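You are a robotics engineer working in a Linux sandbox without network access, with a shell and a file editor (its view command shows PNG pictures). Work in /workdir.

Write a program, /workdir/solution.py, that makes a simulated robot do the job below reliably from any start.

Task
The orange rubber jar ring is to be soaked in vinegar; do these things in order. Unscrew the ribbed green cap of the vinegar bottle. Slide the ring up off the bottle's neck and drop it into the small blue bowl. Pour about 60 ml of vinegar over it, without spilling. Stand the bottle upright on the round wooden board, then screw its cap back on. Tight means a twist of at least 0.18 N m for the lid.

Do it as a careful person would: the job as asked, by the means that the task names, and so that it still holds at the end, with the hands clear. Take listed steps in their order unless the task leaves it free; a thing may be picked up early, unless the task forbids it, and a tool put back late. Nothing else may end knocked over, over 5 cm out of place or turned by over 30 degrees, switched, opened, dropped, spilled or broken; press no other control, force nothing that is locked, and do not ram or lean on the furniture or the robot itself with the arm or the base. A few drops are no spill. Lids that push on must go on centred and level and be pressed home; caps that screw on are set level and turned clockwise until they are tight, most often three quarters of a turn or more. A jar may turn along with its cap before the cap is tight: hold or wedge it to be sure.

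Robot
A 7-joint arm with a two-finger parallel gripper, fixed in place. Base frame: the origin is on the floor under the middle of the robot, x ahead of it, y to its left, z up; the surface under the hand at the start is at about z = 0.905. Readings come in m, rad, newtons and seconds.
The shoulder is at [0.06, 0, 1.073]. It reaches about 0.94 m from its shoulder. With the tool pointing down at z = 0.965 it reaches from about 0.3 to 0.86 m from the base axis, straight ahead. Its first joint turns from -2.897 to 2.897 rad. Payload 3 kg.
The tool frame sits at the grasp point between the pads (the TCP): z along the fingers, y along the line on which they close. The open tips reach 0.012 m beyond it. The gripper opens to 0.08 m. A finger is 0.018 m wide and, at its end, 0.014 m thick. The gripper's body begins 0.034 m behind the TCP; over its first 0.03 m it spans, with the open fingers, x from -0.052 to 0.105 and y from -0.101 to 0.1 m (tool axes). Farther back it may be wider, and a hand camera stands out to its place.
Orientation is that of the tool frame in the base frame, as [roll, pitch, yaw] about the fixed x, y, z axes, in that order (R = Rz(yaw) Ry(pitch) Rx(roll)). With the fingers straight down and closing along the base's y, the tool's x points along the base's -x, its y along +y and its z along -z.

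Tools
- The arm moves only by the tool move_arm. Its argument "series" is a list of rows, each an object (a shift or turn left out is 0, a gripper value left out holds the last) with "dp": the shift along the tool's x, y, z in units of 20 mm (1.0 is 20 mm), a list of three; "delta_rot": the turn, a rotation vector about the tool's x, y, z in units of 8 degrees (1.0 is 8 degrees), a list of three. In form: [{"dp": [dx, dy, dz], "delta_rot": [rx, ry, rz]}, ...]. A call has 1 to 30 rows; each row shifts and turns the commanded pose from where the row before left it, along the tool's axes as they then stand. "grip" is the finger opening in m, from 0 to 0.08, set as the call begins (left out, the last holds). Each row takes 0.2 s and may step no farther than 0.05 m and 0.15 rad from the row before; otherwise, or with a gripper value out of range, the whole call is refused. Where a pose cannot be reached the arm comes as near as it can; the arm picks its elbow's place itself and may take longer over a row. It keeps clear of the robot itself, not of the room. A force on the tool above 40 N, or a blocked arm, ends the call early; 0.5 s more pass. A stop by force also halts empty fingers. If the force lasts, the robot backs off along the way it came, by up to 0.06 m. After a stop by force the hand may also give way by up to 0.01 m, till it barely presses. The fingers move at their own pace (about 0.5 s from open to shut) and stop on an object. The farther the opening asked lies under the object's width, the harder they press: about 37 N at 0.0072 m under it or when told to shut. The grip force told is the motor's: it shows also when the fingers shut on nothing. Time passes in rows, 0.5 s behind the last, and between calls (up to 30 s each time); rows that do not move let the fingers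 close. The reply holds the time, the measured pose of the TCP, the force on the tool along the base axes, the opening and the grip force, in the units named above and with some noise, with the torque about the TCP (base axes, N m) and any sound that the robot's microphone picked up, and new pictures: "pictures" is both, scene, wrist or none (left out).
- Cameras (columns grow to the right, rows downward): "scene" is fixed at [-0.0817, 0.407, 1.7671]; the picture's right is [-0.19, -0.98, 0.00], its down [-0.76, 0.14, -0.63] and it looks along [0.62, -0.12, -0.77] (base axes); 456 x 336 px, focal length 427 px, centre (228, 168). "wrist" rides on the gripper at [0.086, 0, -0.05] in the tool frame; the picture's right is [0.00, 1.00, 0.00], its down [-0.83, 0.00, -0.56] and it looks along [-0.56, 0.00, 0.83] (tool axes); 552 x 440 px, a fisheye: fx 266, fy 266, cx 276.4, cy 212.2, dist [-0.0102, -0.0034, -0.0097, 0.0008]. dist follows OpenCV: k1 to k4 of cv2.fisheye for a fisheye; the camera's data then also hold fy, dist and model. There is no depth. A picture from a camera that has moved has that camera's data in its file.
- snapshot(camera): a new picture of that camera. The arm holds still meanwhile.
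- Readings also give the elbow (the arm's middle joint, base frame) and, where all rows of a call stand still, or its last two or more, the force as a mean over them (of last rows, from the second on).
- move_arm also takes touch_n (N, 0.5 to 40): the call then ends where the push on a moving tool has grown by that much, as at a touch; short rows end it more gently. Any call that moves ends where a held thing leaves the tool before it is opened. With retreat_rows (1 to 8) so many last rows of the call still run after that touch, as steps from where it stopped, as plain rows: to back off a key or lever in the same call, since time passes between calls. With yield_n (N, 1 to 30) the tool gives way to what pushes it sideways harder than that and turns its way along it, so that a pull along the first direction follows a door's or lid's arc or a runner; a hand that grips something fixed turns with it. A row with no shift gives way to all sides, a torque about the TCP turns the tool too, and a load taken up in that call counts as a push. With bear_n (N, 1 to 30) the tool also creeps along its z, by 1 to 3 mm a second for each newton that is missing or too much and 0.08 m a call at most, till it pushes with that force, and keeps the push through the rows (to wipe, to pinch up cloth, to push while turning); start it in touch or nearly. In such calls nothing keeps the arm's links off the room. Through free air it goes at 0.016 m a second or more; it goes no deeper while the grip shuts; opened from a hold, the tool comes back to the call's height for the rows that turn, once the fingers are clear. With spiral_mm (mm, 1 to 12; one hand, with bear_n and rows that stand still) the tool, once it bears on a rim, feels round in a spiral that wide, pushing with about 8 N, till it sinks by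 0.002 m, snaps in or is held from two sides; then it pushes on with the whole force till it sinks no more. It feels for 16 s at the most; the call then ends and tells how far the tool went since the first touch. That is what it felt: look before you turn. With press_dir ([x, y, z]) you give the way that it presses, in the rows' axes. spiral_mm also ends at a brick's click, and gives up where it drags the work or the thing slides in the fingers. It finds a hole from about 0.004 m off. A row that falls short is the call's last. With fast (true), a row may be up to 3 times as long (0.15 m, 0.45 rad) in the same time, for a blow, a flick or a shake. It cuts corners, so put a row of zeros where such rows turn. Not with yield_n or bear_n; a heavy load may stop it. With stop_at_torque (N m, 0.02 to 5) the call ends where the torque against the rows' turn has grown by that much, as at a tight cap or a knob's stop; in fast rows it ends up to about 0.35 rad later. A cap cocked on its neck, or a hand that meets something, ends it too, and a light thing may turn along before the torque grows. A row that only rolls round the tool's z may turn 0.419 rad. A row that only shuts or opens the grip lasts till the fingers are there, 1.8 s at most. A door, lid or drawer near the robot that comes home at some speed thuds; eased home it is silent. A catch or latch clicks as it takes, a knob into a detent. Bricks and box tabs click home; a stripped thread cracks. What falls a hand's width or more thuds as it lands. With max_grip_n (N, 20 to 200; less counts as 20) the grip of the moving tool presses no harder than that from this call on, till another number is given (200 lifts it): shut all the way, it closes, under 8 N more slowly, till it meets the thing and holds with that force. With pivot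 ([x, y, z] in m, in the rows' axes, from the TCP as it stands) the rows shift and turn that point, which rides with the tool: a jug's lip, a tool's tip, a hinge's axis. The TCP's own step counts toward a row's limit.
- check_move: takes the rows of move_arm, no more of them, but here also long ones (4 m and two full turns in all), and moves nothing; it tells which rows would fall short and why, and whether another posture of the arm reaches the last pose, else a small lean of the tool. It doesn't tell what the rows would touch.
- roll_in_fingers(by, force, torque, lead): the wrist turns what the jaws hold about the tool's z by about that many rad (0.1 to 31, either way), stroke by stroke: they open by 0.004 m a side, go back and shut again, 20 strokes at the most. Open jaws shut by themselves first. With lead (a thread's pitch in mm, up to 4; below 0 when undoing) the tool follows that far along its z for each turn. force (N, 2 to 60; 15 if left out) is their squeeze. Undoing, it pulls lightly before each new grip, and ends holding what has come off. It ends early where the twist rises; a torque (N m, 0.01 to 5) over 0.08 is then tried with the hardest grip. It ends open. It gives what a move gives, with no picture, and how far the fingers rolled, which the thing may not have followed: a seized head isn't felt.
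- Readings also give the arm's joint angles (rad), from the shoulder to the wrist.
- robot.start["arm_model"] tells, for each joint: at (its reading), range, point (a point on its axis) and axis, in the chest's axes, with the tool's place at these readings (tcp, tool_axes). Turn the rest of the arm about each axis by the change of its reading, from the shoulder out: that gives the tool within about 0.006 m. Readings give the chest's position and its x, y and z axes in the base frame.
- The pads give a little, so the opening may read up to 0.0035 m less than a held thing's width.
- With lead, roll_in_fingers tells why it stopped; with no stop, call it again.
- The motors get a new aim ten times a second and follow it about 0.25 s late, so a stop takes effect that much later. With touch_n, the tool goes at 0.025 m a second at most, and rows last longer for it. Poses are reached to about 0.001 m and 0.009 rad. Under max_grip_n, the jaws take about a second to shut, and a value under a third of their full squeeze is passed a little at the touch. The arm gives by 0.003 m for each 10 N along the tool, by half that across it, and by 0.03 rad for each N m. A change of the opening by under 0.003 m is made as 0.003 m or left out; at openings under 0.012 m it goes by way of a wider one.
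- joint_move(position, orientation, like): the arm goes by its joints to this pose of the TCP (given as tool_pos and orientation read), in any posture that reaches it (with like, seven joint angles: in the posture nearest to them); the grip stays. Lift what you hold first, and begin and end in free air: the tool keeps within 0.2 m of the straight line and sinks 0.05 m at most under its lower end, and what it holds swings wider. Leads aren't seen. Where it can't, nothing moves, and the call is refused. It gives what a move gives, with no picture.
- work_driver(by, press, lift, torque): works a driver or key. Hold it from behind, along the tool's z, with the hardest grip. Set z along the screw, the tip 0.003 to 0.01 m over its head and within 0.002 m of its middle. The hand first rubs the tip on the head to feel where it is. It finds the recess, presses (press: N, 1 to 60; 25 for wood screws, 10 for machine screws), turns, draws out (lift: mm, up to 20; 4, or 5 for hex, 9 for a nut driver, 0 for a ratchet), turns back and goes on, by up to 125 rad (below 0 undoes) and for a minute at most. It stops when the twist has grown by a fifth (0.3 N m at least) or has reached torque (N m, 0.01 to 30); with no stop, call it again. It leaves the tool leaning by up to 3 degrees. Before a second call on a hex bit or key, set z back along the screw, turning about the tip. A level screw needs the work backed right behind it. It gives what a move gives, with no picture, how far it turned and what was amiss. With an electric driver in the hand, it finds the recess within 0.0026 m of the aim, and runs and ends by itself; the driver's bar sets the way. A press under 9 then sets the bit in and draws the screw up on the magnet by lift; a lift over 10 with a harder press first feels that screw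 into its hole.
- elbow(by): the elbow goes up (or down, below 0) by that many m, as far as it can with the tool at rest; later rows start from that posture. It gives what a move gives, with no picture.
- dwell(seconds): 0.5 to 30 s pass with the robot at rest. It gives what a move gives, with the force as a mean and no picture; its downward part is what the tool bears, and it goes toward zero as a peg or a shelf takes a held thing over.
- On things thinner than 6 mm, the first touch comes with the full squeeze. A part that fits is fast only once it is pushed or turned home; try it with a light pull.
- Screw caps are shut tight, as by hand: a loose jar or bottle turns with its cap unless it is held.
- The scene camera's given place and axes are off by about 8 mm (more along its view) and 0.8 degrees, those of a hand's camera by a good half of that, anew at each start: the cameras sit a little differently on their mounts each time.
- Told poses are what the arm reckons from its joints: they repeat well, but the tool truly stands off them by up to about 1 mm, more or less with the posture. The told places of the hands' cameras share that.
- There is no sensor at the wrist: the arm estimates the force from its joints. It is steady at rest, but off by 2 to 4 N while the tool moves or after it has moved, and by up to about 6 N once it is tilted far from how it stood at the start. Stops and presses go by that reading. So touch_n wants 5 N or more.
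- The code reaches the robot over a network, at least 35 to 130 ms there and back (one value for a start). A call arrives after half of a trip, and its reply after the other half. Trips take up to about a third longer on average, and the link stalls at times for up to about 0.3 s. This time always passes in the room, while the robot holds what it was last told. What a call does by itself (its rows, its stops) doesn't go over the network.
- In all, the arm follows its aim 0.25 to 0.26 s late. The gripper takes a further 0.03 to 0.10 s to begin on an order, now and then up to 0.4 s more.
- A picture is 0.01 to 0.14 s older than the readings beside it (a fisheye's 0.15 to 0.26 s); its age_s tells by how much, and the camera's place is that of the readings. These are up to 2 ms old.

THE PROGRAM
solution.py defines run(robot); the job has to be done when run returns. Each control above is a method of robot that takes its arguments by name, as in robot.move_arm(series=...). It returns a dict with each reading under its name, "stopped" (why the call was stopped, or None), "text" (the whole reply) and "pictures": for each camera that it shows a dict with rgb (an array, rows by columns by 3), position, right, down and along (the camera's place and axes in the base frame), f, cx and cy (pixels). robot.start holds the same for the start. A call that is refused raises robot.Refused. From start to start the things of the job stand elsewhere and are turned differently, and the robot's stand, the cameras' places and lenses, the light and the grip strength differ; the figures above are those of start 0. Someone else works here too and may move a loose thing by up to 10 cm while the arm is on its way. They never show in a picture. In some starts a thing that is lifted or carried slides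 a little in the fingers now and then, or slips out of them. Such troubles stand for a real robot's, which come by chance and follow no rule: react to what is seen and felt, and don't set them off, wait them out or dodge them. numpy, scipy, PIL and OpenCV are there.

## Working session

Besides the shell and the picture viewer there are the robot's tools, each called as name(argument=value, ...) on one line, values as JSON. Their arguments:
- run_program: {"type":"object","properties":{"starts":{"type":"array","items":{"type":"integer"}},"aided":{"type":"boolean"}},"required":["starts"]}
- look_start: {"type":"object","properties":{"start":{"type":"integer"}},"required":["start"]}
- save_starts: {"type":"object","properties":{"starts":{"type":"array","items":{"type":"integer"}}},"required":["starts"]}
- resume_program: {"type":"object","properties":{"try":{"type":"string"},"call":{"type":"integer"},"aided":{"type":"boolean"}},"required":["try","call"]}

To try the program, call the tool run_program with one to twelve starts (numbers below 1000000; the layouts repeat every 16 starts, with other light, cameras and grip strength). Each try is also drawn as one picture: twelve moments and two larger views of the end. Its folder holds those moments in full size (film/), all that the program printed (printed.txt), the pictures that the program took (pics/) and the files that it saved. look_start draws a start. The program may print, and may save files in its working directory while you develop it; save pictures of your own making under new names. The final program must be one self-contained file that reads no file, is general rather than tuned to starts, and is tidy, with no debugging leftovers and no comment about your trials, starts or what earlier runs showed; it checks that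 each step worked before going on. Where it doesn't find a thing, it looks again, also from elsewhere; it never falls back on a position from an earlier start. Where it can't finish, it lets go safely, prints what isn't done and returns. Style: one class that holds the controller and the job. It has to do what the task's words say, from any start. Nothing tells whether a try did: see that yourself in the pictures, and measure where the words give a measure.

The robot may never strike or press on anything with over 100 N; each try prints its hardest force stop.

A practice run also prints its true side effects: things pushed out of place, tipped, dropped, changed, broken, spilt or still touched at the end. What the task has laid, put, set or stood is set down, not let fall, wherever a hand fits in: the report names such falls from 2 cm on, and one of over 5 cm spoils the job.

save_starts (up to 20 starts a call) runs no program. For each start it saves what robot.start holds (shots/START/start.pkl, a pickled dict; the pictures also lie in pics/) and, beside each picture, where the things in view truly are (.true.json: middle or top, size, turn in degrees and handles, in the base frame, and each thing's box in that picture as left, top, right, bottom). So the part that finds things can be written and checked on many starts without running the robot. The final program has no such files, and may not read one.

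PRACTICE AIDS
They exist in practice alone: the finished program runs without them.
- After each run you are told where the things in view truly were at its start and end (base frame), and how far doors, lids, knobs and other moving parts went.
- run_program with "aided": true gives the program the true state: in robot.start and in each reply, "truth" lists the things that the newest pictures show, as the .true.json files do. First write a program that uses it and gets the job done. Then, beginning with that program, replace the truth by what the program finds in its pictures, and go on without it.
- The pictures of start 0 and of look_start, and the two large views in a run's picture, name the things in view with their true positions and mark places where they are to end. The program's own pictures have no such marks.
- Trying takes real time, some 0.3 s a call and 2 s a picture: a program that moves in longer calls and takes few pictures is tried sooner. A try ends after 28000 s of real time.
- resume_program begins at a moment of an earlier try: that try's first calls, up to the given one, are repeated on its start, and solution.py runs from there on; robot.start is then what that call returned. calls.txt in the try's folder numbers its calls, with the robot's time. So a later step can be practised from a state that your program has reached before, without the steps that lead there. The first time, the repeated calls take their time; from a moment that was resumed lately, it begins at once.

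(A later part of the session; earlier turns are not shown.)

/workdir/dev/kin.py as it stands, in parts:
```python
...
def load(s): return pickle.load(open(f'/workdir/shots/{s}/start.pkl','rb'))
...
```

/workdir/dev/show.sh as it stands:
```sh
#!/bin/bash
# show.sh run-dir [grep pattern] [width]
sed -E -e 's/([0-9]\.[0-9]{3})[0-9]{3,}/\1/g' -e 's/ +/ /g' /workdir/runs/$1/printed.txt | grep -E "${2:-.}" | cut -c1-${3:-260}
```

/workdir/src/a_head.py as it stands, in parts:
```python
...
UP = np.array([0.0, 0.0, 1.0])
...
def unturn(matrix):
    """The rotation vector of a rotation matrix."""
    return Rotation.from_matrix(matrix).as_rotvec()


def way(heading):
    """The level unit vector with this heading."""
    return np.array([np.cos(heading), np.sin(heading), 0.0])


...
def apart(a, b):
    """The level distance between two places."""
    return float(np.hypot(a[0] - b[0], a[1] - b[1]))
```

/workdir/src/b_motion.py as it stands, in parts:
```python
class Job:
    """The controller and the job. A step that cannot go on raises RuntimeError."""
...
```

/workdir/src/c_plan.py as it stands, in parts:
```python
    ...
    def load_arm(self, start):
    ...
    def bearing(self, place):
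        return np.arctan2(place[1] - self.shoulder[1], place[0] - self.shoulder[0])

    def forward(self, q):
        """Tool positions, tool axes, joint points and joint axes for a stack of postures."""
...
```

```bash
cd /workdir; cat > /tmp/t2.py <<'E'
import pickle,sys,numpy as np
exec(open('/workdir/src/a_head.py').read())
np.set_printoptions(precision=1,suppress=True,linewidth=200)
for run,lo,hi in (('014_start10',10,36),('014_start3',10,24),('014_start1',10,17),('014_start7',130,160)):
    C=pickle.load(open(f'runs/{run}/calls.pkl','rb')); print(run); ref=None
    for i,(n,kw,o) in enumerate(C):
        if not lo<=i<=hi or 'tool_pos' not in o: continue
        R=Rotation.from_euler('xyz',o['orientation']).as_matrix(); p=np.array(o['tool_pos'])
        y=R[:,1]; h=np.arctan2(y[1],y[0])+np.pi/2; u=way(h); l=np.cross(UP,u)
        tilt=np.degrees(np.arctan2(R[:,2]@u,-R[2,2])); side=np.degrees(np.arcsin(y[2]))
        if kw.get('grip')==0 and ref is None: ref=p
        d=(p-ref)*1000 if ref is not None else p*0
        F=np.array(o['ft_force']); T=np.array(o['torque'])
        print(i,n[:5],{k:v for k,v in kw.items() if k in('grip','bear_n')},'h %.0f tilt %.2f side %.2f'%(np.degrees(h),tilt,side),'d(u,l,z)',np.array([d@u,d@l,d[2]]),'F',np.array([F@u,F@l,F[2]]),'T %.2f %.2f %.2f'%(T@u,T@l,T[2]),np.round(o['joint angles'],3).tolist())
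E
python3 /tmp/t2.py
```

```text
014_start10
10 joint {} h 1 tilt 44.98 side 0.15 d(u,l,z) [0. 0. 0.] F [-1.1 -1.2  1.5] T 0.18 0.09 -0.03 [0.59, 0.787, 0.885, 0.988, -1.342, 1.381, -1.789]
12 move_ {} h 1 tilt 44.92 side 0.15 d(u,l,z) [0. 0. 0.] F [-1.7  0.8  2. ] T -0.04 0.19 -0.15 [0.599, 0.864, 0.845, 0.918, -1.36, 1.325, -1.819]
13 move_ {} h 1 tilt 45.09 side 0.15 d(u,l,z) [0. 0. 0.] F [-0.6 -0.6  2.8] T 0.06 0.20 -0.08 [0.571, 0.857, 0.829, 1.005, -1.367, 1.278, -1.758]
14 move_ {'grip': 0.0} h 1 tilt 44.98 side 0.15 d(u,l,z) [0. 0. 0.] F [-0.4  0.   2.7] T 0.06 0.20 -0.07 [0.571, 0.857, 0.829, 1.005, -1.367, 1.279, -1.758]
15 move_ {'bear_n': 30} h 35 tilt 46.01 side -0.06 d(u,l,z) [ 2.4 -1.2  0.1] F [-1.9  2.6 30.3] T -0.01 0.06 -0.48 [0.244, 0.803, 0.991, 1.314, -1.288, 0.761, -2.217]
16 move_ {'bear_n': 30} h 71 tilt 46.12 side 0.06 d(u,l,z) [ 0.9 -2.9  0.6] F [-3.2  2.9 30.1] T 0.26 -0.19 -0.19 [0.052, 1.04, 1.295, 1.314, -1.019, 0.668, -3.098]
17 move_ {'bear_n': 30} h 80 tilt 46.18 side 0.14 d(u,l,z) [ 0.2 -2.9  0.8] F [-1.6  5.  32.2] T 0.18 -0.09 -0.20 [0.045, 1.124, 1.382, 1.267, -0.939, 0.745, -3.353]
18 move_ {'grip': 0.054} h 81 tilt 45.32 side 0.06 d(u,l,z) [  0.1  -6.6 -11.6] F [-2.5  1.4  1.8] T 0.07 -0.08 -0.20 [0.045, 1.129, 1.368, 1.269, -0.937, 0.745, -3.36]
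19 move_ {} h 80 tilt 45.21 side 0.15 d(u,l,z) [ -0.9  -4.4 -11.6] F [-2.   1.1  1.8] T -0.02 -0.12 -0.20 [0.04, 1.124, 1.368, 1.279, -0.939, 0.742, -3.353]
20 move_ {} h 0 tilt 45.21 side -0.06 d(u,l,z) [  4.4  -1.5 -10.6] F [-0.5  0.6  1.9] T 0.00 0.11 -0.12 [0.595, 0.836, 0.742, 1.025, -1.311, 1.23, -1.745]
21 move_ {} h 1 tilt 45.21 side 0.06 d(u,l,z) [  4.3  -1.3 -11.1] F [-0.6  0.6  2.1] T -0.07 0.12 -0.12 [0.595, 0.836, 0.742, 1.025, -1.311, 1.229, -1.747]
22 move_ {} h 1 tilt 45.21 side 0.06 d(u,l,z) [0.1 0.6 0.6] F [0.  0.4 1.6] T 0.05 0.28 -0.20 [0.607, 0.831, 0.745, 1.005, -1.302, 1.246, -1.763]
23 move_ {'grip': 0.0} h 1 tilt 45.21 side 0.02 d(u,l,z) [0.2 0.2 0.6] F [-0.1 -0.4  2. ] T 0.07 0.32 -0.20 [0.606, 0.829, 0.745, 1.007, -1.302, 1.246, -1.761]
24 move_ {'bear_n': 30} h 36 tilt 46.01 side -0.06 d(u,l,z) [ 1.6 -1.3  1. ] F [-6.2  0.1 30.7] T 0.01 -0.01 -0.24 [0.279, 0.761, 0.913, 1.321, -1.216, 0.723, -2.234]
25 move_ {'bear_n': 30} h 71 tilt 46.18 side -0.42 d(u,l,z) [ 0.  -3.7  1.5] F [-5.3  3.1 29.2] T 0.25 -0.25 -0.29 [0.061, 1.002, 1.25, 1.323, -0.949, 0.639, -3.114]
26 move_ {'bear_n': 30} h 80 tilt 46.18 side 0.02 d(u,l,z) [-0.4 -3.9  1.6] F [-4.7  5.1 31.3] T 0.46 -0.10 -0.28 [0.051, 1.089, 1.34, 1.271, -0.876, 0.723, -3.374]
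27 move_ {'grip': 0.054} h 81 tilt 45.03 side 0.06 d(u,l,z) [ -1.1  -7.6 -10.3] F [-1.8  2.2  1.4] T -0.05 -0.03 -0.34 [0.054, 1.094, 1.328, 1.269, -0.874, 0.731, -3.382]
28 move_ {} h 80 tilt 45.03 side 0.15 d(u,l,z) [  0.   -3.8 -10.1] F [-2.1  1.4  1.1] T 0.00 -0.12 -0.16 [0.054, 1.089, 1.325, 1.276, -0.876, 0.726, -3.374]
29 move_ {} h 0 tilt 44.92 side 0.06 d(u,l,z) [  4.6  -1.2 -10.3] F [-0.4 -0.1  2.4] T 0.15 0.29 -0.13 [0.644, 0.812, 0.641, 1.016, -1.227, 1.199, -1.763]
30 move_ {} h 0 tilt 44.92 side -0.06 d(u,l,z) [ 4.4 -0.4 -9.8] F [-0.6  0.   2.3] T 0.14 0.28 -0.17 [0.646, 0.813, 0.641, 1.014, -1.227, 1.199, -1.761]
31 move_ {} h 0 tilt 44.92 side -0.06 d(u,l,z) [-0.8  0.1  1. ] F [-0.9 -0.8  1.3] T 0.12 0.15 -0.07 [0.653, 0.799, 0.644, 1.009, -1.218, 1.215, -1.772]
32 move_ {'grip': 0.0} h 0 tilt 44.92 side 0.02 d(u,l,z) [-0.2 -0.6  1.1] F [-1.1 -0.8  1.5] T 0.10 0.17 -0.17 [0.651, 0.799, 0.644, 1.009, -1.218, 1.215, -1.772]
33 move_ {'bear_n': 30} h 36 tilt 46.01 side -0.14 d(u,l,z) [ 1.3 -2.   1.6] F [-5.9 -0.7 30.5] T 0.03 0.20 -0.25 [0.326, 0.717, 0.819, 1.328, -1.131, 0.679, -2.253]
34 move_ {'bear_n': 30} h 70 tilt 46.24 side -0.14 d(u,l,z) [-0.4 -3.1  2.5] F [-4.9  2.2 28.6] T 0.24 -0.17 -0.26 [0.079, 0.951, 1.187, 1.335, -0.871, 0.604, -3.136]
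35 move_ {'bear_n': 30} h 80 tilt 46.18 side -0.14 d(u,l,z) [-1.8 -3.8  2.3] F [-4.3  2.9 30.6] T 0.41 -0.47 -0.16 [0.056, 1.044, 1.292, 1.285, -0.798, 0.695, -3.4]
36 move_ {'grip': 0.054} h 80 tilt 44.98 side -0.15 d(u,l,z) [ -3.3  -8.2 -10.8] F [-2.8  1.7  0.3] T -0.12 -0.09 -0.26 [0.056, 1.051, 1.279, 1.285, -0.798, 0.703, -3.409]
014_start3
10 joint {} h -3 tilt 38.10 side 0.25 d(u,l,z) [0. 0. 0.] F [ 0.  -0.1 -0.8] T -0.05 -0.29 0.00 [0.599, 0.689, 0.819, 1.056, -1.136, 1.435, -1.752]
12 move_ {} h -3 tilt 38.10 side 0.25 d(u,l,z) [0. 0. 0.] F [-0.2  1.4  0.5] T -0.24 -0.19 -0.04 [0.583, 0.74, 0.791, 1.047, -1.152, 1.377, -1.761]
13 move_ {} h -3 tilt 38.22 side 0.25 d(u,l,z) [0. 0. 0.] F [-1.6  1.3  0. ] T -0.21 -0.27 -0.10 [0.559, 0.735, 0.778, 1.129, -1.159, 1.321, -1.71]
14 move_ {'grip': 0.0} h -3 tilt 37.87 side 0.07 d(u,l,z) [0. 0. 0.] F [-1.   0.8 -0.7] T -0.35 -0.19 -0.04 [0.557, 0.735, 0.78, 1.129, -1.154, 1.319, -1.71]
15 move_ {'bear_n': 30} h 32 tilt 39.02 side -0.07 d(u,l,z) [ 2.6  0.  -0.3] F [-2.9  0.7 31.8] T -0.06 -0.13 -0.22 [0.246, 0.661, 0.946, 1.428, -1.087, 0.836, -2.204]
16 move_ {'bear_n': 10} h 77 tilt 38.50 side 0.30 d(u,l,z) [-1.9 -2.7 -0.1] F [-0.2 -0.8  9.2] T -0.18 -0.25 -0.14 [-0.017, 0.922, 1.302, 1.44, -0.843, 0.77, -3.22]
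17 move_ {'grip': 0.054} h 77 tilt 38.22 side -0.07 d(u,l,z) [-3.6 -4.4 -4.6] F [-1.1 -0.1 -0.6] T -0.13 -0.19 0.06 [-0.023, 0.927, 1.302, 1.445, -0.84, 0.77, -3.224]
18 move_ {} h 77 tilt 38.22 side 0.02 d(u,l,z) [-1.7 -1.6 -4.9] F [-0.4 -1.  -0.7] T -0.10 -0.21 0.07 [-0.016, 0.925, 1.299, 1.443, -0.841, 0.77, -3.218]
19 move_ {} h -3 tilt 38.10 side 0.21 d(u,l,z) [ 0.8 -0.7 -5. ] F [0.6 0.4 0.8] T 0.01 -0.11 -0.11 [0.592, 0.712, 0.702, 1.143, -1.107, 1.288, -1.712]
20 move_ {} h -3 tilt 38.22 side 0.21 d(u,l,z) [ 1.1 -0.8 -4.9] F [0.4 0.4 0.8] T 0.01 -0.16 -0.06 [0.592, 0.71, 0.702, 1.145, -1.107, 1.286, -1.714]
21 move_ {} h -3 tilt 38.10 side 0.25 d(u,l,z) [-0.4  0.2  0.1] F [-0.7  0.1 -0.2] T -0.01 -0.27 -0.11 [0.599, 0.71, 0.703, 1.131, -1.103, 1.297, -1.721]
22 move_ {'grip': 0.0} h -3 tilt 38.10 side 0.03 d(u,l,z) [-0.2  0.2  0.1] F [ 0.   0.  -0.9] T 0.11 -0.23 -0.14 [0.597, 0.709, 0.703, 1.134, -1.103, 1.293, -1.717]
23 move_ {'bear_n': 10} h 77 tilt 38.39 side -0.07 d(u,l,z) [ 0.  -0.5  0.2] F [-2.2 -0.2 12. ] T 0.06 -0.02 -0.13 [0.003, 0.883, 1.253, 1.44, -0.77, 0.747, -3.246]
24 move_ {'grip': 0.054} h 77 tilt 38.10 side 0.03 d(u,l,z) [-1.  -2.6 -3.8] F [-0.1 -1.6 -0.6] T -0.12 0.00 0.12 [0.003, 0.883, 1.25, 1.442, -0.773, 0.747, -3.246]
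014_start1
10 joint {} h 179 tilt 0.17 side 0.09 d(u,l,z) [0. 0. 0.] F [ 1.  -0.8  1.6] T 0.12 -0.01 -0.07 [0.829, 0.213, -0.176, 1.471, 0.042, 1.461, 0.675]
12 move_ {} h 179 tilt 0.11 side 0.21 d(u,l,z) [0. 0. 0.] F [ 0.5 -0.1  0. ] T 0.13 0.00 -0.03 [0.827, 0.206, -0.171, 1.555, 0.04, 1.384, 0.675]
13 move_ {} h 179 tilt 0.17 side 0.21 d(u,l,z) [0. 0. 0.] F [ 1.2 -0.9 -0.5] T 0.06 0.03 -0.03 [0.826, 0.208, -0.166, 1.63, 0.04, 1.307, 0.675]
14 move_ {'grip': 0.0} h 179 tilt 0.17 side 0.21 d(u,l,z) [0. 0. 0.] F [ 0.8 -0.2  0.1] T -0.01 0.02 -0.03 [0.826, 0.208, -0.166, 1.63, 0.04, 1.307, 0.675]
15 move_ {'bear_n': 30} h 214 tilt -0.74 side 0.09 d(u,l,z) [-0.3  0.1  0.2] F [ 3.2 -0.8 31. ] T -0.14 -0.22 -0.03 [0.773, 0.202, -0.106, 1.639, 0.023, 1.29, 0.075]
16 move_ {'bear_n': 10} h 19 tilt 0.00 side 0.09 d(u,l,z) [0.4 0.2 2.3] F [-0.5 -0.5 10.4] T -0.01 0.25 -0.15 [0.538, 0.209, 0.159, 1.623, -0.037, 1.314, -2.77]
17 move_ {'grip': 0.054} h 19 tilt 0.00 side 0.09 d(u,l,z) [ 0.3  0.1 -1. ] F [-1.2 -0.   0.9] T -0.03 -0.14 -0.08 [0.534, 0.209, 0.161, 1.63, -0.035, 1.306, -2.773]
014_start7
130 move_ {'bear_n': 10} h 111 tilt -18.39 side 0.58 d(u,l,z) [0. 0. 0.] F [ 1.7 -0.   9. ] T 0.06 0.43 0.08 [-0.129, 0.471, -0.309, 1.29, -0.093, 1.169, 0.84]
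132 move_ {'bear_n': 10} h 86 tilt -18.34 side 0.58 d(u,l,z) [0. 0. 0.] F [ 1.1  1.  10.5] T -0.08 0.40 0.02 [-0.089, 0.592, -0.384, 1.093, -0.089, 1.375, 1.25]
134 move_ {'grip': 0.054} h 86 tilt -17.88 side 0.09 d(u,l,z) [0. 0. 0.] F [ 1.5  0.7 -0.6] T -0.22 0.27 0.13 [-0.091, 0.602, -0.38, 1.08, -0.084, 1.388, 1.25]
135 move_ {} h 86 tilt -17.88 side -0.03 d(u,l,z) [0. 0. 0.] F [ 1.2  1.  -0.5] T -0.30 0.19 0.11 [-0.089, 0.59, -0.382, 1.1, -0.087, 1.381, 1.248]
136 move_ {} h 217 tilt -17.88 side -0.30 d(u,l,z) [0. 0. 0.] F [ 0.3 -2.2  0.7] T 0.20 0.02 -0.04 [-0.524, 0.511, 0.065, 1.196, 0.255, 1.297, -1.162]
137 move_ {} h 216 tilt -17.93 side -0.30 d(u,l,z) [0. 0. 0.] F [ 0.4 -2.3  0.6] T 0.24 0.01 -0.03 [-0.524, 0.511, 0.063, 1.197, 0.257, 1.297, -1.159]
138 move_ {} h 216 tilt -17.88 side -0.30 d(u,l,z) [0. 0. 0.] F [-0.1 -1.4  0.5] T 0.11 0.02 0.07 [-0.524, 0.511, 0.063, 1.185, 0.255, 1.307, -1.155]
139 move_ {'grip': 0.0} h 216 tilt -17.93 side -0.09 d(u,l,z) [0. 0. 0.] F [-0.2 -1.1  0.9] T 0.13 0.02 0.13 [-0.524, 0.517, 0.063, 1.175, 0.255, 1.314, -1.154]
140 move_ {'bear_n': 28} h 181 tilt -18.97 side -0.47 d(u,l,z) [-0.6 -0.8 -0.7] F [ 3.1 -0.8 26.6] T 0.25 0.22 0.03 [-0.398, 0.401, -0.054, 1.395, 0.185, 1.052, -0.536]
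142 move_ {'bear_n': 28} h 146 tilt -19.19 side 0.30 d(u,l,z) [-0.7 -1.2 -1.6] F [ 1.9  0.6 25.1] T 0.17 0.27 0.10 [-0.241, 0.391, -0.195, 1.429, 0.024, 0.998, 0.171]
144 move_ {'bear_n': 28} h 111 tilt -18.80 side 0.68 d(u,l,z) [ 0.6 -2.  -2.1] F [ 0.9  1.5 29.9] T 0.09 0.23 0.21 [-0.112, 0.471, -0.33, 1.304, -0.087, 1.154, 0.836]
146 move_ {'bear_n': 28} h 87 tilt -18.51 side 1.06 d(u,l,z) [ 1.8 -1.3 -2.6] F [ 0.7  1.1 29.2] T -0.05 0.41 0.16 [-0.068, 0.581, -0.405, 1.122, -0.082, 1.351, 1.25]
148 move_ {'grip': 0.054} h 86 tilt -17.88 side -0.09 d(u,l,z) [  4.4  -2.5 -13.4] F [ 1.5 -0.1 -1.2] T -0.12 0.36 0.04 [-0.072, 0.6, -0.401, 1.112, -0.075, 1.368, 1.255]
149 move_ {} h 86 tilt -17.88 side -0.09 d(u,l,z) [  1.5  -0.6 -13.6] F [ 1.6 -0.4 -1.2] T -0.12 0.24 0.12 [-0.073, 0.593, -0.403, 1.122, -0.075, 1.361, 1.251]
150 move_ {} h 216 tilt -17.99 side -0.20 d(u,l,z) [ -1.8  -0.9 -13.4] F [-0.4 -0.2  0.9] T 0.06 0.07 0.15 [-0.515, 0.51, 0.054, 1.22, 0.264, 1.274, -1.166]
151 move_ {} h 216 tilt -17.99 side -0.20 d(u,l,z) [ -1.6  -0.8 -13.7] F [-0.4 -0.6  0.6] T 0.07 0.06 0.20 [-0.515, 0.51, 0.052, 1.22, 0.265, 1.274, -1.162]
152 move_ {} h 216 tilt -17.99 side -0.20 d(u,l,z) [ 0.7 -0.1 -2.4] F [-0.2 -1.2  0.3] T 0.19 -0.06 0.04 [-0.518, 0.511, 0.052, 1.19, 0.264, 1.304, -1.157]
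153 move_ {'grip': 0.0} h 216 tilt -17.99 side -0.09 d(u,l,z) [ 0.7 -0.  -2.5] F [-0.1 -0.8  0.6] T 0.18 -0.07 0.05 [-0.518, 0.511, 0.052, 1.189, 0.264, 1.304, -1.157]
154 move_ {'bear_n': 28} h 182 tilt -18.91 side -0.47 d(u,l,z) [-1.1 -2.3 -3.3] F [ 3.5 -1.9 28. ] T 0.17 0.12 0.41 [-0.389, 0.401, -0.063, 1.4, 0.19, 1.049, -0.541]
156 move_ {'bear_n': 28} h 147 tilt -19.37 side 0.30 d(u,l,z) [-0.9 -1.3 -3.8] F [ 0.2 -0.5 29.2] T 0.26 0.17 0.44 [-0.234, 0.389, -0.204, 1.438, 0.031, 0.988, 0.155]
158 move_ {'bear_n': 28} h 112 tilt -19.20 side 0.68 d(u,l,z) [ 1.  -2.3 -3.8] F [ 0.5  0.7 29.6] T 0.06 0.24 0.40 [-0.098, 0.466, -0.344, 1.319, -0.087, 1.138, 0.833]
160 move_ {'bear_n': 28} h 87 tilt -18.63 side 0.96 d(u,l,z) [ 2.3 -2.2 -4.1] F [ 0.3  1.2 28.4] T -0.21 0.37 0.43 [-0.061, 0.588, -0.415, 1.119, -0.075, 1.351, 1.243]
```

```bash
cd /workdir; cat > /tmp/t3.py <<'E'
import pickle,sys,glob,numpy as np
src=open('/workdir/src/a_head.py').read()+'\nclass Job:\n'+open('/workdir/src/c_plan.py').read(); exec(src)
np.set_printoptions(precision=4,suppress=True,linewidth=200)
D=[];T=[];X=[]
for run in sorted(glob.glob('runs/014*')):
    C=pickle.load(open(f'{run}/calls.pkl','rb')); j=Job(); j.load_arm(C[0][2])
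    C=[c for c in C if 'tool_pos' in c[2]]
    for (n0,k0,a),(n,k,b) in zip(C,C[1:]):
        if 'bear_n' in k0 and k.get('grip',0)>0.05:
            qa=np.array(a['joint angles']); qb=np.array(b['joint angles'])
            p,R,P,A=[x[0] for x in j.forward(qa[None])]
            J=np.vstack([np.cross(A,p-P).T,A.T]); Jw=J*np.r_[1,1,1,.3,.3,.3][:,None]
            dx=np.r_[R@np.sum([r['dp'] for r in k['series']],0)*0.02,0,0,0]
            dq=qa-(qb-np.linalg.pinv(Jw)@dx)
            w=np.r_[np.array(a['ft_force'])-b['ft_force'],np.array(a['torque'])-b['torque']]
            D.append(dq);T.append(J.T@w);X.append((J,w,k0['bear_n']))
D=np.array(D);T=np.array(T)
K=[]
for i in range(7):
    c=(T[:,i]@D[:,i])/(T[:,i]@T[:,i]); K.append(1/c); print(i,'k',round(1/c),'rms',np.std(D[:,i]).round(4),'resid',np.std(D[:,i]-c*T[:,i]).round(4),'tau',np.abs(T[:,i]).max().round(1))
K=np.array(K)
for (J,w,b),dq in list(zip(X,D))[::4]:
    print(b,(J@dq*1000).round(1),(J@((J.T@w)/K)*1000).round(1),(J@((J.T@np.r_[0,0,b,0,0,0])/K)*1000).round(1))
E
python3 /tmp/t3.py
```

```text
0 k -1159 rms 0.0042 resid 0.0041 tau 3.0
1 k 1794 rms 0.0047 resid 0.0048 tau 22.4
2 k 812 rms 0.0072 resid 0.0025 tau 18.1
3 k 580 rms 0.0137 resid 0.009 tau 15.3
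4 k 233 rms 0.0049 resid 0.0034 tau 1.9
5 k -362 rms 0.0109 resid 0.0116 tau 6.3
6 k 46 rms 0.0068 resid 0.0049 tau 0.4
10 [-0.5  1.   5.7 -2.5 -0.7 -0.7] [ 0.9  0.7  5.3  5.4 -7.  -1.7] [ 0.9  0.7  5.9  5.5 -7.5 -0.1]
30 [-2.3  0.1 18.8 13.9 -1.7 -0.5] [-0.8 -0.8 17.3 10.4 -1.  -1.5] [-0.2 -0.4 17.   9.5 -4.2 -1.3]
30 [-1.5 -1.5 19.3 21.2 -1.7 -2.2] [-0.3  0.4 17.7 13.1  0.5 -5.9] [ 0.3  0.2 18.5 11.7 -6.7 -1.6]
10 [-0.7 -1.   4.5  3.8 -6.2  0.9] [ 0.2  0.4  5.9  4.  -3.7 -0.5] [ 0.1  0.2  6.5  4.4 -2.8 -0.5]
28 [  0.1  -0.2  17.    1.1 -11.6  14.3] [  2.2  -0.7  18.5   6.7 -25.7   8.6] [  2.   -0.3  18.7  10.6 -25.5  -1. ]
28 [  1.1   1.   15.4   4.4 -14.9   7.2] [  3.1   2.1  14.2  10.9 -20.9   8.8] [  2.9   2.4  14.3  12.5 -20.1   0.2]
10 [  0.8  -1.2   6.4   6.5 -11.1  -9.7] [ 0.3  0.3  6.7  4.3 -1.9 -3.1] [ 0.2  0.4  6.   3.8 -3.4 -0.9]
10 [ 0.5 -0.8  6.6  0.3 -2.5 -9. ] [-0.2  0.6  6.2  5.1 -0.7 -3. ] [ 0.2  0.4  6.   3.9 -3.3 -0.9]
10 [-0.4  0.1  9.2  5.8 -8.8 -1.9] [ 0.6  0.3  7.4  4.4 -3.7 -1.8] [ 0.2  0.4  6.   3.9 -3.4 -0.9]
10 [-1.   0.3  8.1  2.1 -2.5 -0.4] [-0.2  0.3  6.8  5.6  0.1 -3. ] [ 0.2  0.4  6.   3.9 -3.3 -0.9]
28 [  0.3   0.6  19.1  -1.7 -15.   10. ] [  2.6  -0.8  20.2   8.8 -28.3   6.9] [  2.   -0.2  18.7  11.9 -25.   -1.1]
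28 [ -0.2   0.9  19.2 -12.3 -20.3   8.9] [  0.2  -2.4  20.9 -18.1 -22.4   2.3] [  0.2  -2.1  19.3 -15.3 -21.8  -0.6]
```

```bash
cd /workdir; cat >> /tmp/t3.py <<'E'
print()
rows=[]
for run in sorted(glob.glob('runs/014*')):
    C=pickle.load(open(f'{run}/calls.pkl','rb')); j=Job(); j.load_arm(C[0][2])
    C=[c for c in C if 'tool_pos' in c[2]]
    for (n0,k0,a),(n,k,b) in zip(C,C[1:]):
        if 'bear_n' in k0 and k.get('grip',0)>0.05:
            Ra,Rb=[Rotation.from_euler('xyz',o['orientation']).as_matrix() for o in (a,b)]
            pa,pb=np.array(a['tool_pos']),np.array(b['tool_pos'])
            d=pa-(pb-Rb@np.sum([r['dp'] for r in k['series']],0)*0.02); w=unturn(Ra@Rb.T)
            u=way(j.bearing(pa)); l=np.cross(UP,u); F=np.array(a['ft_force'])-b['ft_force']
            rows.append([k0['bear_n'],apart(pa,j.shoulder),np.degrees(np.arccos(-Ra[2,2])),F@u,F@l,F[2],d@u*1e3,d@l*1e3,d[2]*1e3,w@u*1e3,w@l*1e3,w[2]*1e3])
rows=np.array(rows); np.set_printoptions(precision=2)
print(rows[rows[:,0]>20]); r=rows[rows[:,0]<20]; print(r.mean(0),r.std(0))
E
python3 /tmp/t3.py | tail -28
```

```text
10 [  0.8  -1.2   6.4   6.5 -11.1  -9.7] [ 0.3  0.3  6.7  4.3 -1.9 -3.1] [ 0.2  0.4  6.   3.8 -3.4 -0.9]
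10 [ 0.5 -0.8  6.6  0.3 -2.5 -9. ] [-0.2  0.6  6.2  5.1 -0.7 -3. ] [ 0.2  0.4  6.   3.9 -3.3 -0.9]
10 [-0.4  0.1  9.2  5.8 -8.8 -1.9] [ 0.6  0.3  7.4  4.4 -3.7 -1.8] [ 0.2  0.4  6.   3.9 -3.4 -0.9]
10 [-1.   0.3  8.1  2.1 -2.5 -0.4] [-0.2  0.3  6.8  5.6  0.1 -3. ] [ 0.2  0.4  6.   3.9 -3.3 -0.9]
28 [  0.3   0.6  19.1  -1.7 -15.   10. ] [  2.6  -0.8  20.2   8.8 -28.3   6.9] [  2.   -0.2  18.7  11.9 -25.   -1.1]
28 [ -0.2   0.9  19.2 -12.3 -20.3   8.9] [  0.2  -2.4  20.9 -18.1 -22.4   2.3] [  0.2  -2.1  19.3 -15.3 -21.8  -0.6]

[[ 28.     0.53   0.8   -1.69   0.2   25.9    0.47   0.64  14.28  -2.73 -12.91  -6.94]
 [ 28.     0.54   1.68   2.88   0.2   16.9    1.62  -0.63   8.79 -12.04  -7.74   8.03]
 [ 28.     0.53   1.52   1.55   0.13  27.7    1.4   -0.02  16.46  -3.59 -27.22  10.18]
 [ 30.     0.83  46.18  -1.     3.58  30.4   -2.63   1.56  20.09   6.3  -13.68  -1.43]
 [ 30.     0.83  46.18  -3.95   1.02  29.9   -2.26   0.68  19.63  10.72 -16.9   -3.15]
 [ 30.     0.83  46.18  -1.88   0.39  30.3   -2.93   1.3   20.16  10.44 -18.22  -2.  ]
 [ 30.     0.83  46.41  -3.77  -0.78  29.5   -2.33   0.17  19.94  12.61 -19.28  -0.57]
 [ 30.     0.83  46.3   -3.07   0.57  28.8   -3.3   -0.18  19.92  11.62 -17.55  -2.57]
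 [ 28.     0.71  10.34  -1.14  -1.65  29.4   -0.23   0.1   19.01  -4.73 -12.89   8.11]
 [ 28.     0.71  10.33  -1.39  -1.29  30.4   -0.3   -0.77  18.81  -5.63  -8.05  14.23]
 [ 28.     0.71  10.58  -0.72  -2.34  27.7   -0.37  -0.43  18.55  -6.66 -13.27  14.14]
 [ 28.     0.51   0.97   0.3    0.4   28.6    0.15   0.69  14.45  -4.06 -12.15   0.06]
 [ 28.     0.51   0.92  -0.01  -1.    28.5    0.91   0.07  14.46  -3.53 -13.29  14.09]
 [ 28.     0.51   0.8   -0.03  -1.36  27.8    0.69   0.08  15.38  -5.95 -15.3    7.04]
 [ 28.     0.71  10.52  -0.98   1.08  31.9   -0.24   1.78  20.03  -2.3  -15.58   9.73]
 [ 28.     0.71  10.75  -1.21  -1.95  30.2    0.12  -0.23  20.52 -11.6  -14.17   9.15]
 [ 28.     0.71  10.4    0.04   0.45  28.    -0.25  -0.12  19.77  -5.25 -21.01  10.49]
 [ 28.     0.74  18.54  -0.91  -1.16  30.4   -0.93  -0.49  19.    -3.63 -22.65   8.61]
 [ 28.     0.74  18.65  -0.51  -1.09  29.5    0.14   0.34  20.1   -2.99 -18.23   7.36]
 [ 28.     0.74  18.53   0.04  -1.61  29.3   -0.49   0.27  20.19  -2.3  -20.19  14.01]]
[10.    0.76 30.96 -0.48  0.46 10.87 -0.53  0.15  6.74 -0.16 -6.07 -1.51] [ 0.    0.08 15.54  1.5   1.38  1.03  0.42  0.87  0.78  4.56  4.62  3.05]
```

```bash
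cd /workdir; for s in 4 7 10 12; do echo == $s; dev/show.sh 014_start$s "s pour|poured|ring|stood|seated|move_arm|joint_m|dwell" 250 | sed -E 's/\| p .* w / w /' | grep -v ">>" | sed -E 's/lid\[[^]]*\] y[-0-9]+ t[0-9]+//' | cut -c1-170; done
```

```text
== 4
 [32] move_arm stopped in row 1: the force on the tool changed by as much as was asked; the commanded pose now lies on the row's line, as far along as the tool got
[42] 55.0s ring gripped  w 0.0573 32.9 con[0.537, 0.457, 1.022] y177 t0  rub[0.537, 0.457, 1.078] y177 t0
[44] 56.7s ring up  w 0.0573 33.4 con[0.537, 0.457, 1.021] y177 t0  rub[0.538, 0.456, 1.127] y177 t0
 [45] move_arm stopped in row 6: the held thing left the tool; the commanded pose is now the measured one
[47] 59.3s ring up  w 0.0375 2.4 con[0.537, 0.457, 1.021] y177 t0  rub[0.537, 0.457, 1.145] y179 t2
[49] 61.0s ring up  w 0.0375 3.1 con[0.537, 0.457, 1.021] y177 t0  rub[0.537, 0.457, 1.203] y179 t2
[56] 68.7s ring dropped  w 0.0795 0.0 con[0.537, 0.457, 1.021] y177 t0  rub[0.269, 0.497, 0.918] y-179 t9
[73] 88.6s pour 67.0 [ -1.79 2.42 -10.58] 0.0 0.0  w 0.0639 32.7 con[0.393, 0.555, 1.031] y169 t67  rub[0.269, 0.497, 0.918] y-179 t9
[76] 91.7s pour 70.0 [ -0.9 4.06 -10.24] 0.0 0.0  w 0.0639 33.5 con[0.393, 0.555, 1.03] y165 t70  rub[0.269, 0.497, 0.918] y-179 t9
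[79] 94.9s pour 73.0 [-0.91 3.82 -9.11] 0.0 0.0  w 0.0639 33.4 con[0.393, 0.555, 1.03] y160 t73  rub[0.269, 0.497, 0.918] y-179 t9
[82] 98.0s pour 76.0 [ -0.01 1.29 -11.66] 0.0 0.0  w 0.0639 32.7 con[0.393, 0.555, 1.03] y156 t76  rub[0.269, 0.497, 0.918] y-179 t9
[85] 101.2s pour 79.0 [ 0.27 2.26 -12.09] 0.0 0.0  w 0.0639 32.6 con[0.393, 0.555, 1.03] y149 t79  rub[0.269, 0.497, 0.918] y-179 t9
[88] 104.4s pour 82.0 [ 0.42 3.96 -10.96] 0.0 0.0  w 0.0639 32.8 con[0.393, 0.555, 1.03] y141 t82  rub[0.269, 0.497, 0.918] y-179 t9
[91] 107.9s pour 85.0 [ 0.48 2.88 -10.11] 7.6 20.4  w 0.0639 33.1 con[0.392, 0.555, 1.029] y132 t85  rub[0.272, 0.497, 0.917] y-179 t7
[92] 109.0s pour 85.0 [ 0.48 2.87 -10.05] 5.5 26.5  w 0.0639 32.9 con[0.392, 0.555, 1.029] y132 t85  rub[0.275, 0.498, 0.915] y-179 t1
[93] 110.1s pour 85.0 [ 0.47 2.87 -10.01] 3.7 30.5  w 0.0639 32.8 con[0.392, 0.555, 1.029] y132 t85  rub[0.276, 0.497, 0.913] y-177 t0
[94] 111.3s pour 85.0 [ 0.46 2.84 -9.94] 5.9 37.6  w 0.0639 33.0 con[0.392, 0.555, 1.029] y132 t85  rub[0.276, 0.497, 0.913] y-177 t0
[95] 112.4s pour 85.0 [ 0.42 2.81 -9.91] 2.8 40.6  w 0.0639 33.0 con[0.392, 0.555, 1.029] y132 t85  rub[0.276, 0.497, 0.913] y-177 t0
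[98] 115.5s pour 86.5 [-0.66 1.98 -8.69] 4.2 52.7  w 0.0639 33.0 con[0.392, 0.555, 1.03] y127 t87  rub[0.276, 0.497, 0.913] y-177 t0
[99] 116.6s pour 86.5 [-0.63 2. -8.61] 7.3 60.8  w 0.0639 33.1 con[0.392, 0.555, 1.03] y127 t87  rub[0.276, 0.497, 0.913] y-177 t0
[103] 120.6s poured 68.125  w 0.0639 33.4 con[0.394, 0.555, 1.102] y-170 t1  rub[0.276, 0.497, 0.913] y-177 t0
 [107] move_arm stopped in row 1: the force on the tool changed by as much as was asked; the commanded pose now lies on the row's line, as far along as the tool got
[107] 126.0s stood [0. 0.0005 0.0001]  w 0.0636 32.9 con[0.672, 0.375, 1.035] y155 t0  rub[0.276, 0.497, 0.913] y-177 t0
 [129] move_arm stopped in row 1: the force on the tool changed by as much as was asked; the commanded pose now lies on the row's line, as far along as the tool got
[129] 152.0s seated [0.0002 0.0006 0.0149]  w 0.0309 32.7 con[0.662, 0.372, 1.035] y160 t0  rub[0.276, 0.497, 0.913] y-177 t0
== 7
 [32] move_arm stopped in row 1: the force on the tool changed by as much as was asked; the commanded pose now lies on the row's line, as far along as the tool got
[44] 54.7s ring gripped  w 0.0559 31.5 con[0.622, 0.068, 1.021] y135 t0  rub[0.622, 0.068, 1.078] y135 t0
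[46] 56.3s ring up  w 0.0559 30.9 con[0.622, 0.068, 1.021] y135 t0  rub[0.622, 0.068, 1.128] y135 t0
[48] 58.1s ring up  w 0.0395 1.7 con[0.622, 0.068, 1.021] y135 t0  rub[0.622, 0.069, 1.147] y136 t0
[50] 59.8s ring up  w 0.0395 1.3 con[0.622, 0.068, 1.021] y135 t0  rub[0.622, 0.069, 1.205] y136 t0
[57] 66.9s ring dropped  w 0.0794 0.0 con[0.622, 0.068, 1.021] y135 t0  rub[0.694, 0.226, 0.918] y155 t9
[76] 89.7s pour 67.0 [-1.55 1.6 -6.03] 0.0 0.0  w 0.0642 31.2 con[0.812, 0.154, 1.031] y83 t67  rub[0.694, 0.226, 0.918] y155 t9
[79] 92.8s pour 70.0 [-2.35 1.76 -5.5 ] 1.8 4.4  w 0.0642 30.7 con[0.812, 0.154, 1.03] y80 t70  rub[0.694, 0.226, 0.918] y155 t9
[82] 95.7s pour 71.5 [-2.03 1.55 -6.1 ] -1.8 1.4  w 0.0642 30.9 con[0.812, 0.154, 1.031] y78 t72  rub[0.694, 0.226, 0.918] y155 t9
[85] 98.6s pour 74.5 [-2.29 1.52 -6.27] 0.9 2.3  w 0.0642 30.4 con[0.812, 0.154, 1.031] y76 t74  rub[0.694, 0.226, 0.918] y155 t9
[88] 101.5s pour 77.5 [-1.7 1.72 -5.92] 7.1 18.7  w 0.0642 31.2 con[0.812, 0.154, 1.031] y72 t78  rub[0.697, 0.223, 0.915] y157 t4
[89] 102.6s pour 77.5 [-1.72 1.72 -5.9 ] 1.8 20.8  w 0.0642 30.5 con[0.812, 0.154, 1.031] y72 t78  rub[0.697, 0.223, 0.915] y157 t4
[92] 105.6s pour 79.0 [-2.3 2.14 -5.26] 5.5 34.8  w 0.0638 31.1 con[0.812, 0.155, 1.03] y71 t79  rub[0.698, 0.219, 0.915] y127 t3
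[93] 106.7s pour 79.0 [-2.32 2.12 -5.25] 0.9 35.9  w 0.0638 31.3 con[0.812, 0.155, 1.03] y71 t79  rub[0.698, 0.219, 0.914] y129 t1
[96] 109.6s pour 82.0 [-2.6 2.1 -5.11] 11.0 61.4  w 0.0638 31.1 con[0.812, 0.155, 1.031] y68 t82  rub[0.697, 0.221, 0.914] y134 t0
[100] 113.2s poured 72.465  w 0.0638 31.4 con[0.813, 0.154, 1.102] y107 t1  rub[0.697, 0.221, 0.913] y134 t0
 [101] joint_move the forearm leant on something, up to 4 N
 [103] move_arm the forearm leant on something, up to 4 N
 [104] move_arm stopped in row 1: the force on the tool changed by as much as was asked; the commanded pose now lies on the row's line, as far along as the tool got
[104] 118.0s stood [ 0.0005 -0.0004 0. ]  w 0.0638 31.8 con[0.734, -0.295, 1.035] y64 t0  rub[0.697, 0.221, 0.913] y134 t0
 [107] move_arm the forearm leant on something, up to 8 N
 [109] joint_move the forearm leant on something, up to 8 N
 [125] move_arm stopped in row 1: the force on the tool changed by as much as was asked; the commanded pose now lies on the row's line, as far along as the tool got
[125] 144.1s seated [0.0004 0.0003 0.0161]  w 0.0308 30.4 con[0.734, -0.295, 1.035] y64 t0  rub[0.697, 0.221, 0.913] y134 t0
== 10
 [98] move_arm stopped in row 1: the force on the tool changed by as much as was asked; the commanded pose now lies on the row's line, as far along as the tool got
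[107] 144.2s ring gripped  w 0.0589 30.2 con[0.59, 0.64, 1.021] y-126 t0  rub[0.59, 0.64, 1.078] y-126 t0
[109] 145.8s ring up  w 0.0589 29.5 con[0.59, 0.64, 1.021] y-126 t0  rub[0.591, 0.639, 1.127] y-126 t0
 [110] move_arm stopped in row 6: the held thing left the tool; the commanded pose is now the measured one
[112] 148.1s ring up  w 0.0373 3.2 con[0.59, 0.64, 1.021] y-126 t0  rub[0.591, 0.64, 1.145] y-126 t1
[114] 149.7s ring up  w 0.0373 3.4 con[0.59, 0.64, 1.021] y-126 t0  rub[0.591, 0.64, 1.204] y-126 t1
[120] 156.4s ring dropped  w 0.0799 0.0 con[0.59, 0.64, 1.021] y-126 t0  rub[0.298, 0.519, 0.919] y-143 t10
[137] 175.4s pour 67.0 [-2.69 -1.7 -4.24] 1.8 2.0  w 0.0651 30.4 con[0.422, 0.567, 1.03] y-82 t67  rub[0.298, 0.519, 0.919] y-143 t10
[140] 178.2s pour 68.5 [-2.16 -1.94 -4.47] -1.0 1.0  w 0.0651 29.8 con[0.422, 0.567, 1.03] y-81 t68  rub[0.298, 0.519, 0.919] y-143 t10
[143] 181.0s pour 71.5 [-2.6 -2.03 -3.78] -1.0 -1.8  w 0.0651 30.0 con[0.423, 0.567, 1.03] y-79 t72  rub[0.298, 0.519, 0.919] y-143 t10
[146] 183.9s pour 74.5 [-1.68 -2.6 -3.78] 0.0 -2.5  w 0.0651 29.6 con[0.423, 0.567, 1.03] y-77 t75  rub[0.298, 0.519, 0.919] y-143 t10
[149] 186.7s pour 77.5 [-1.08 -3.1 -5.34] 0.0 -2.5  w 0.0651 29.9 con[0.422, 0.567, 1.03] y-75 t78  rub[0.298, 0.519, 0.919] y-143 t10
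[152] 189.6s pour 80.5 [-1.12 -1.73 -5.55] 0.0 -2.5  w 0.0651 30.3 con[0.422, 0.567, 1.03] y-73 t81  rub[0.298, 0.519, 0.919] y-143 t10
[155] 192.7s pour 83.5 [-2. -2.17 -5.51] 5.1 9.5  w 0.0651 29.6 con[0.423, 0.567, 1.03] y-70 t84  rub[0.298, 0.519, 0.919] y-143 t10
[156] 193.8s pour 83.5 [-2.01 -2.18 -5.48] 2.8 12.5  w 0.0651 30.0 con[0.423, 0.567, 1.03] y-70 t84  rub[0.299, 0.518, 0.918] y-143 t9
[159] 196.6s pour 85.0 [-1.69 -2.48 -4.91] 8.1 31.8  w 0.0651 29.8 con[0.422, 0.567, 1.03] y-69 t85  rub[0.299, 0.516, 0.917] y-120 t7
[160] 197.6s pour 85.0 [-1.7 -2.49 -4.85] 6.1 37.8  w 0.0651 30.3 con[0.422, 0.567, 1.03] y-69 t85  rub[0.299, 0.516, 0.917] y-120 t7
[161] 198.7s pour 85.0 [-1.7 -2.48 -4.8 ] 4.6 42.9  w 0.0651 30.6 con[0.422, 0.567, 1.03] y-69 t85  rub[0.299, 0.516, 0.917] y-120 t7
[162] 199.7s pour 85.0 [-1.69 -2.48 -4.75] 5.1 47.9  w 0.0651 30.2 con[0.422, 0.567, 1.03] y-69 t85  rub[0.299, 0.516, 0.917] y-120 t7
[163] 200.8s pour 85.0 [-1.69 -2.46 -4.71] 3.7 52.0  w 0.0651 30.0 con[0.422, 0.567, 1.03] y-69 t85  rub[0.299, 0.516, 0.917] y-120 t7
[164] 201.8s pour 85.0 [-1.68 -2.48 -4.69] 2.0 54.0  w 0.0651 30.1 con[0.422, 0.567, 1.03] y-69 t85  rub[0.299, 0.516, 0.917] y-120 t7
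[167] 204.7s pour 86.5 [-1.81 -2.23 -4.09] 8.3 74.0  w 0.0651 29.7 con[0.422, 0.567, 1.03] y-68 t87  rub[0.299, 0.516, 0.917] y-120 t7
[171] 208.7s poured 82.286  w 0.0651 29.9 con[0.424, 0.567, 1.101] y-102 t0  rub[0.299, 0.516, 0.917] y-120 t7
 [175] move_arm stopped in row 1: the force on the tool changed by as much as was asked; the commanded pose now lies on the row's line, as far along as the tool got
[175] 213.2s stood [ 0.0003 -0.0002 -0.0002]  w 0.0651 30.5 con[0.68, 0.341, 1.036] y-138 t0  rub[0.299, 0.516, 0.917] y-120 t7
 [195] move_arm stopped in row 1: the force on the tool changed by as much as was asked; the commanded pose now lies on the row's line, as far along as the tool got
[195] 236.5s seated [-0.0006 0.0004 0.0029]  w 0.0305 30.0 con[0.68, 0.341, 1.035] y-138 t0  rub[0.299, 0.516, 0.917] y-120 t7
== 12
 [32] move_arm stopped in row 1: the force on the tool changed by as much as was asked; the commanded pose now lies on the row's line, as far along as the tool got
[42] 48.6s ring gripped  w 0.0552 35.9 con[0.292, 0.408, 1.021] y121 t0  rub[0.292, 0.408, 1.078] y121 t0
[44] 50.2s ring up  w 0.0552 36.3 con[0.292, 0.408, 1.021] y121 t0  rub[0.292, 0.408, 1.127] y121 t0
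[46] 52.0s ring up  w 0.0396 1.5 con[0.292, 0.408, 1.021] y121 t0  rub[0.292, 0.408, 1.147] y120 t0
[48] 53.6s ring up  w 0.0396 1.5 con[0.292, 0.408, 1.021] y121 t0  rub[0.292, 0.407, 1.205] y120 t0
[58] 64.3s ring dropped  w 0.0795 0.0 con[0.292, 0.408, 1.021] y121 t0  rub[0.42, 0.656, 0.918] y156 t8
[78] 85.2s pour 67.0 [ 0.4 -4.33 -6.89] 0.0 0.0  w 0.0654 35.7 con[0.383, 0.53, 1.031] y148 t67  rub[0.42, 0.656, 0.918] y156 t8
[81] 88.0s pour 70.0 [-0.67 -3.16 -6.15] 0.0 0.0  w 0.0654 35.9 con[0.383, 0.53, 1.031] y150 t70  rub[0.42, 0.656, 0.918] y156 t8
[84] 90.9s pour 73.0 [-0.65 -2.91 -6.53] 0.0 0.0  w 0.0654 36.1 con[0.383, 0.53, 1.03] y151 t73  rub[0.42, 0.656, 0.918] y156 t8
[87] 93.7s pour 76.0 [-1.93 -3.42 -7.95] 0.0 0.0  w 0.0654 36.3 con[0.383, 0.53, 1.03] y153 t76  rub[0.42, 0.656, 0.918] y156 t8
[90] 96.6s pour 79.0 [-0.72 -3.44 -6.95] 0.0 0.0  w 0.0654 36.4 con[0.383, 0.53, 1.03] y155 t79  rub[0.42, 0.656, 0.918] y156 t8
[93] 99.5s pour 82.0 [-0.67 -2.76 -6.34] 1.8 4.2  w 0.0654 36.2 con[0.383, 0.53, 1.03] y156 t82  rub[0.42, 0.656, 0.918] y156 t8
[96] 102.3s pour 83.5 [-1.17 -2.41 -7.33] 1.0 7.5  w 0.0654 36.6 con[0.383, 0.53, 1.03] y157 t83  rub[0.42, 0.656, 0.917] y156 t8
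[99] 105.3s pour 85.0 [-0.57 -3.11 -7.04] 7.1 24.5  w 0.0654 35.3 con[0.382, 0.53, 1.031] y158 t85  rub[0.425, 0.652, 0.922] y-167 t9
[100] 106.4s pour 85.0 [-0.59 -3.14 -7.01] 2.8 27.5  w 0.0654 36.1 con[0.383, 0.53, 1.031] y158 t85  rub[0.426, 0.655, 0.915] y-161 t2
[103] 109.2s pour 86.5 [-1.03 -2.88 -6.67] 11.1 53.4  w 0.0654 35.8 con[0.383, 0.53, 1.031] y159 t86  rub[0.416, 0.669, 0.923] y-123 t159
[107] 113.0s poured 64.475  w 0.0654 36.1 con[0.383, 0.529, 1.102] y131 t0  rub[0.416, 0.668, 0.923] y-123 t159
 [111] move_arm stopped in row 1: the force on the tool changed by as much as was asked; the commanded pose now lies on the row's line, as far along as the tool got
[111] 118.8s stood [0.0001 0.0003 0. ]  w 0.0654 35.9 con[0.462, 0.309, 1.036] y98 t0  rub[0.416, 0.668, 0.923] y-123 t159
 [131] move_arm stopped in row 1: the force on the tool changed by as much as was asked; the commanded pose now lies on the row's line, as far along as the tool got
[131] 139.1s seated [0. 0.0001 0.0025]  w 0.0306 35.8 con[0.462, 0.309, 1.035] y98 t0  rub[0.416, 0.668, 0.923] y-123 t159
```

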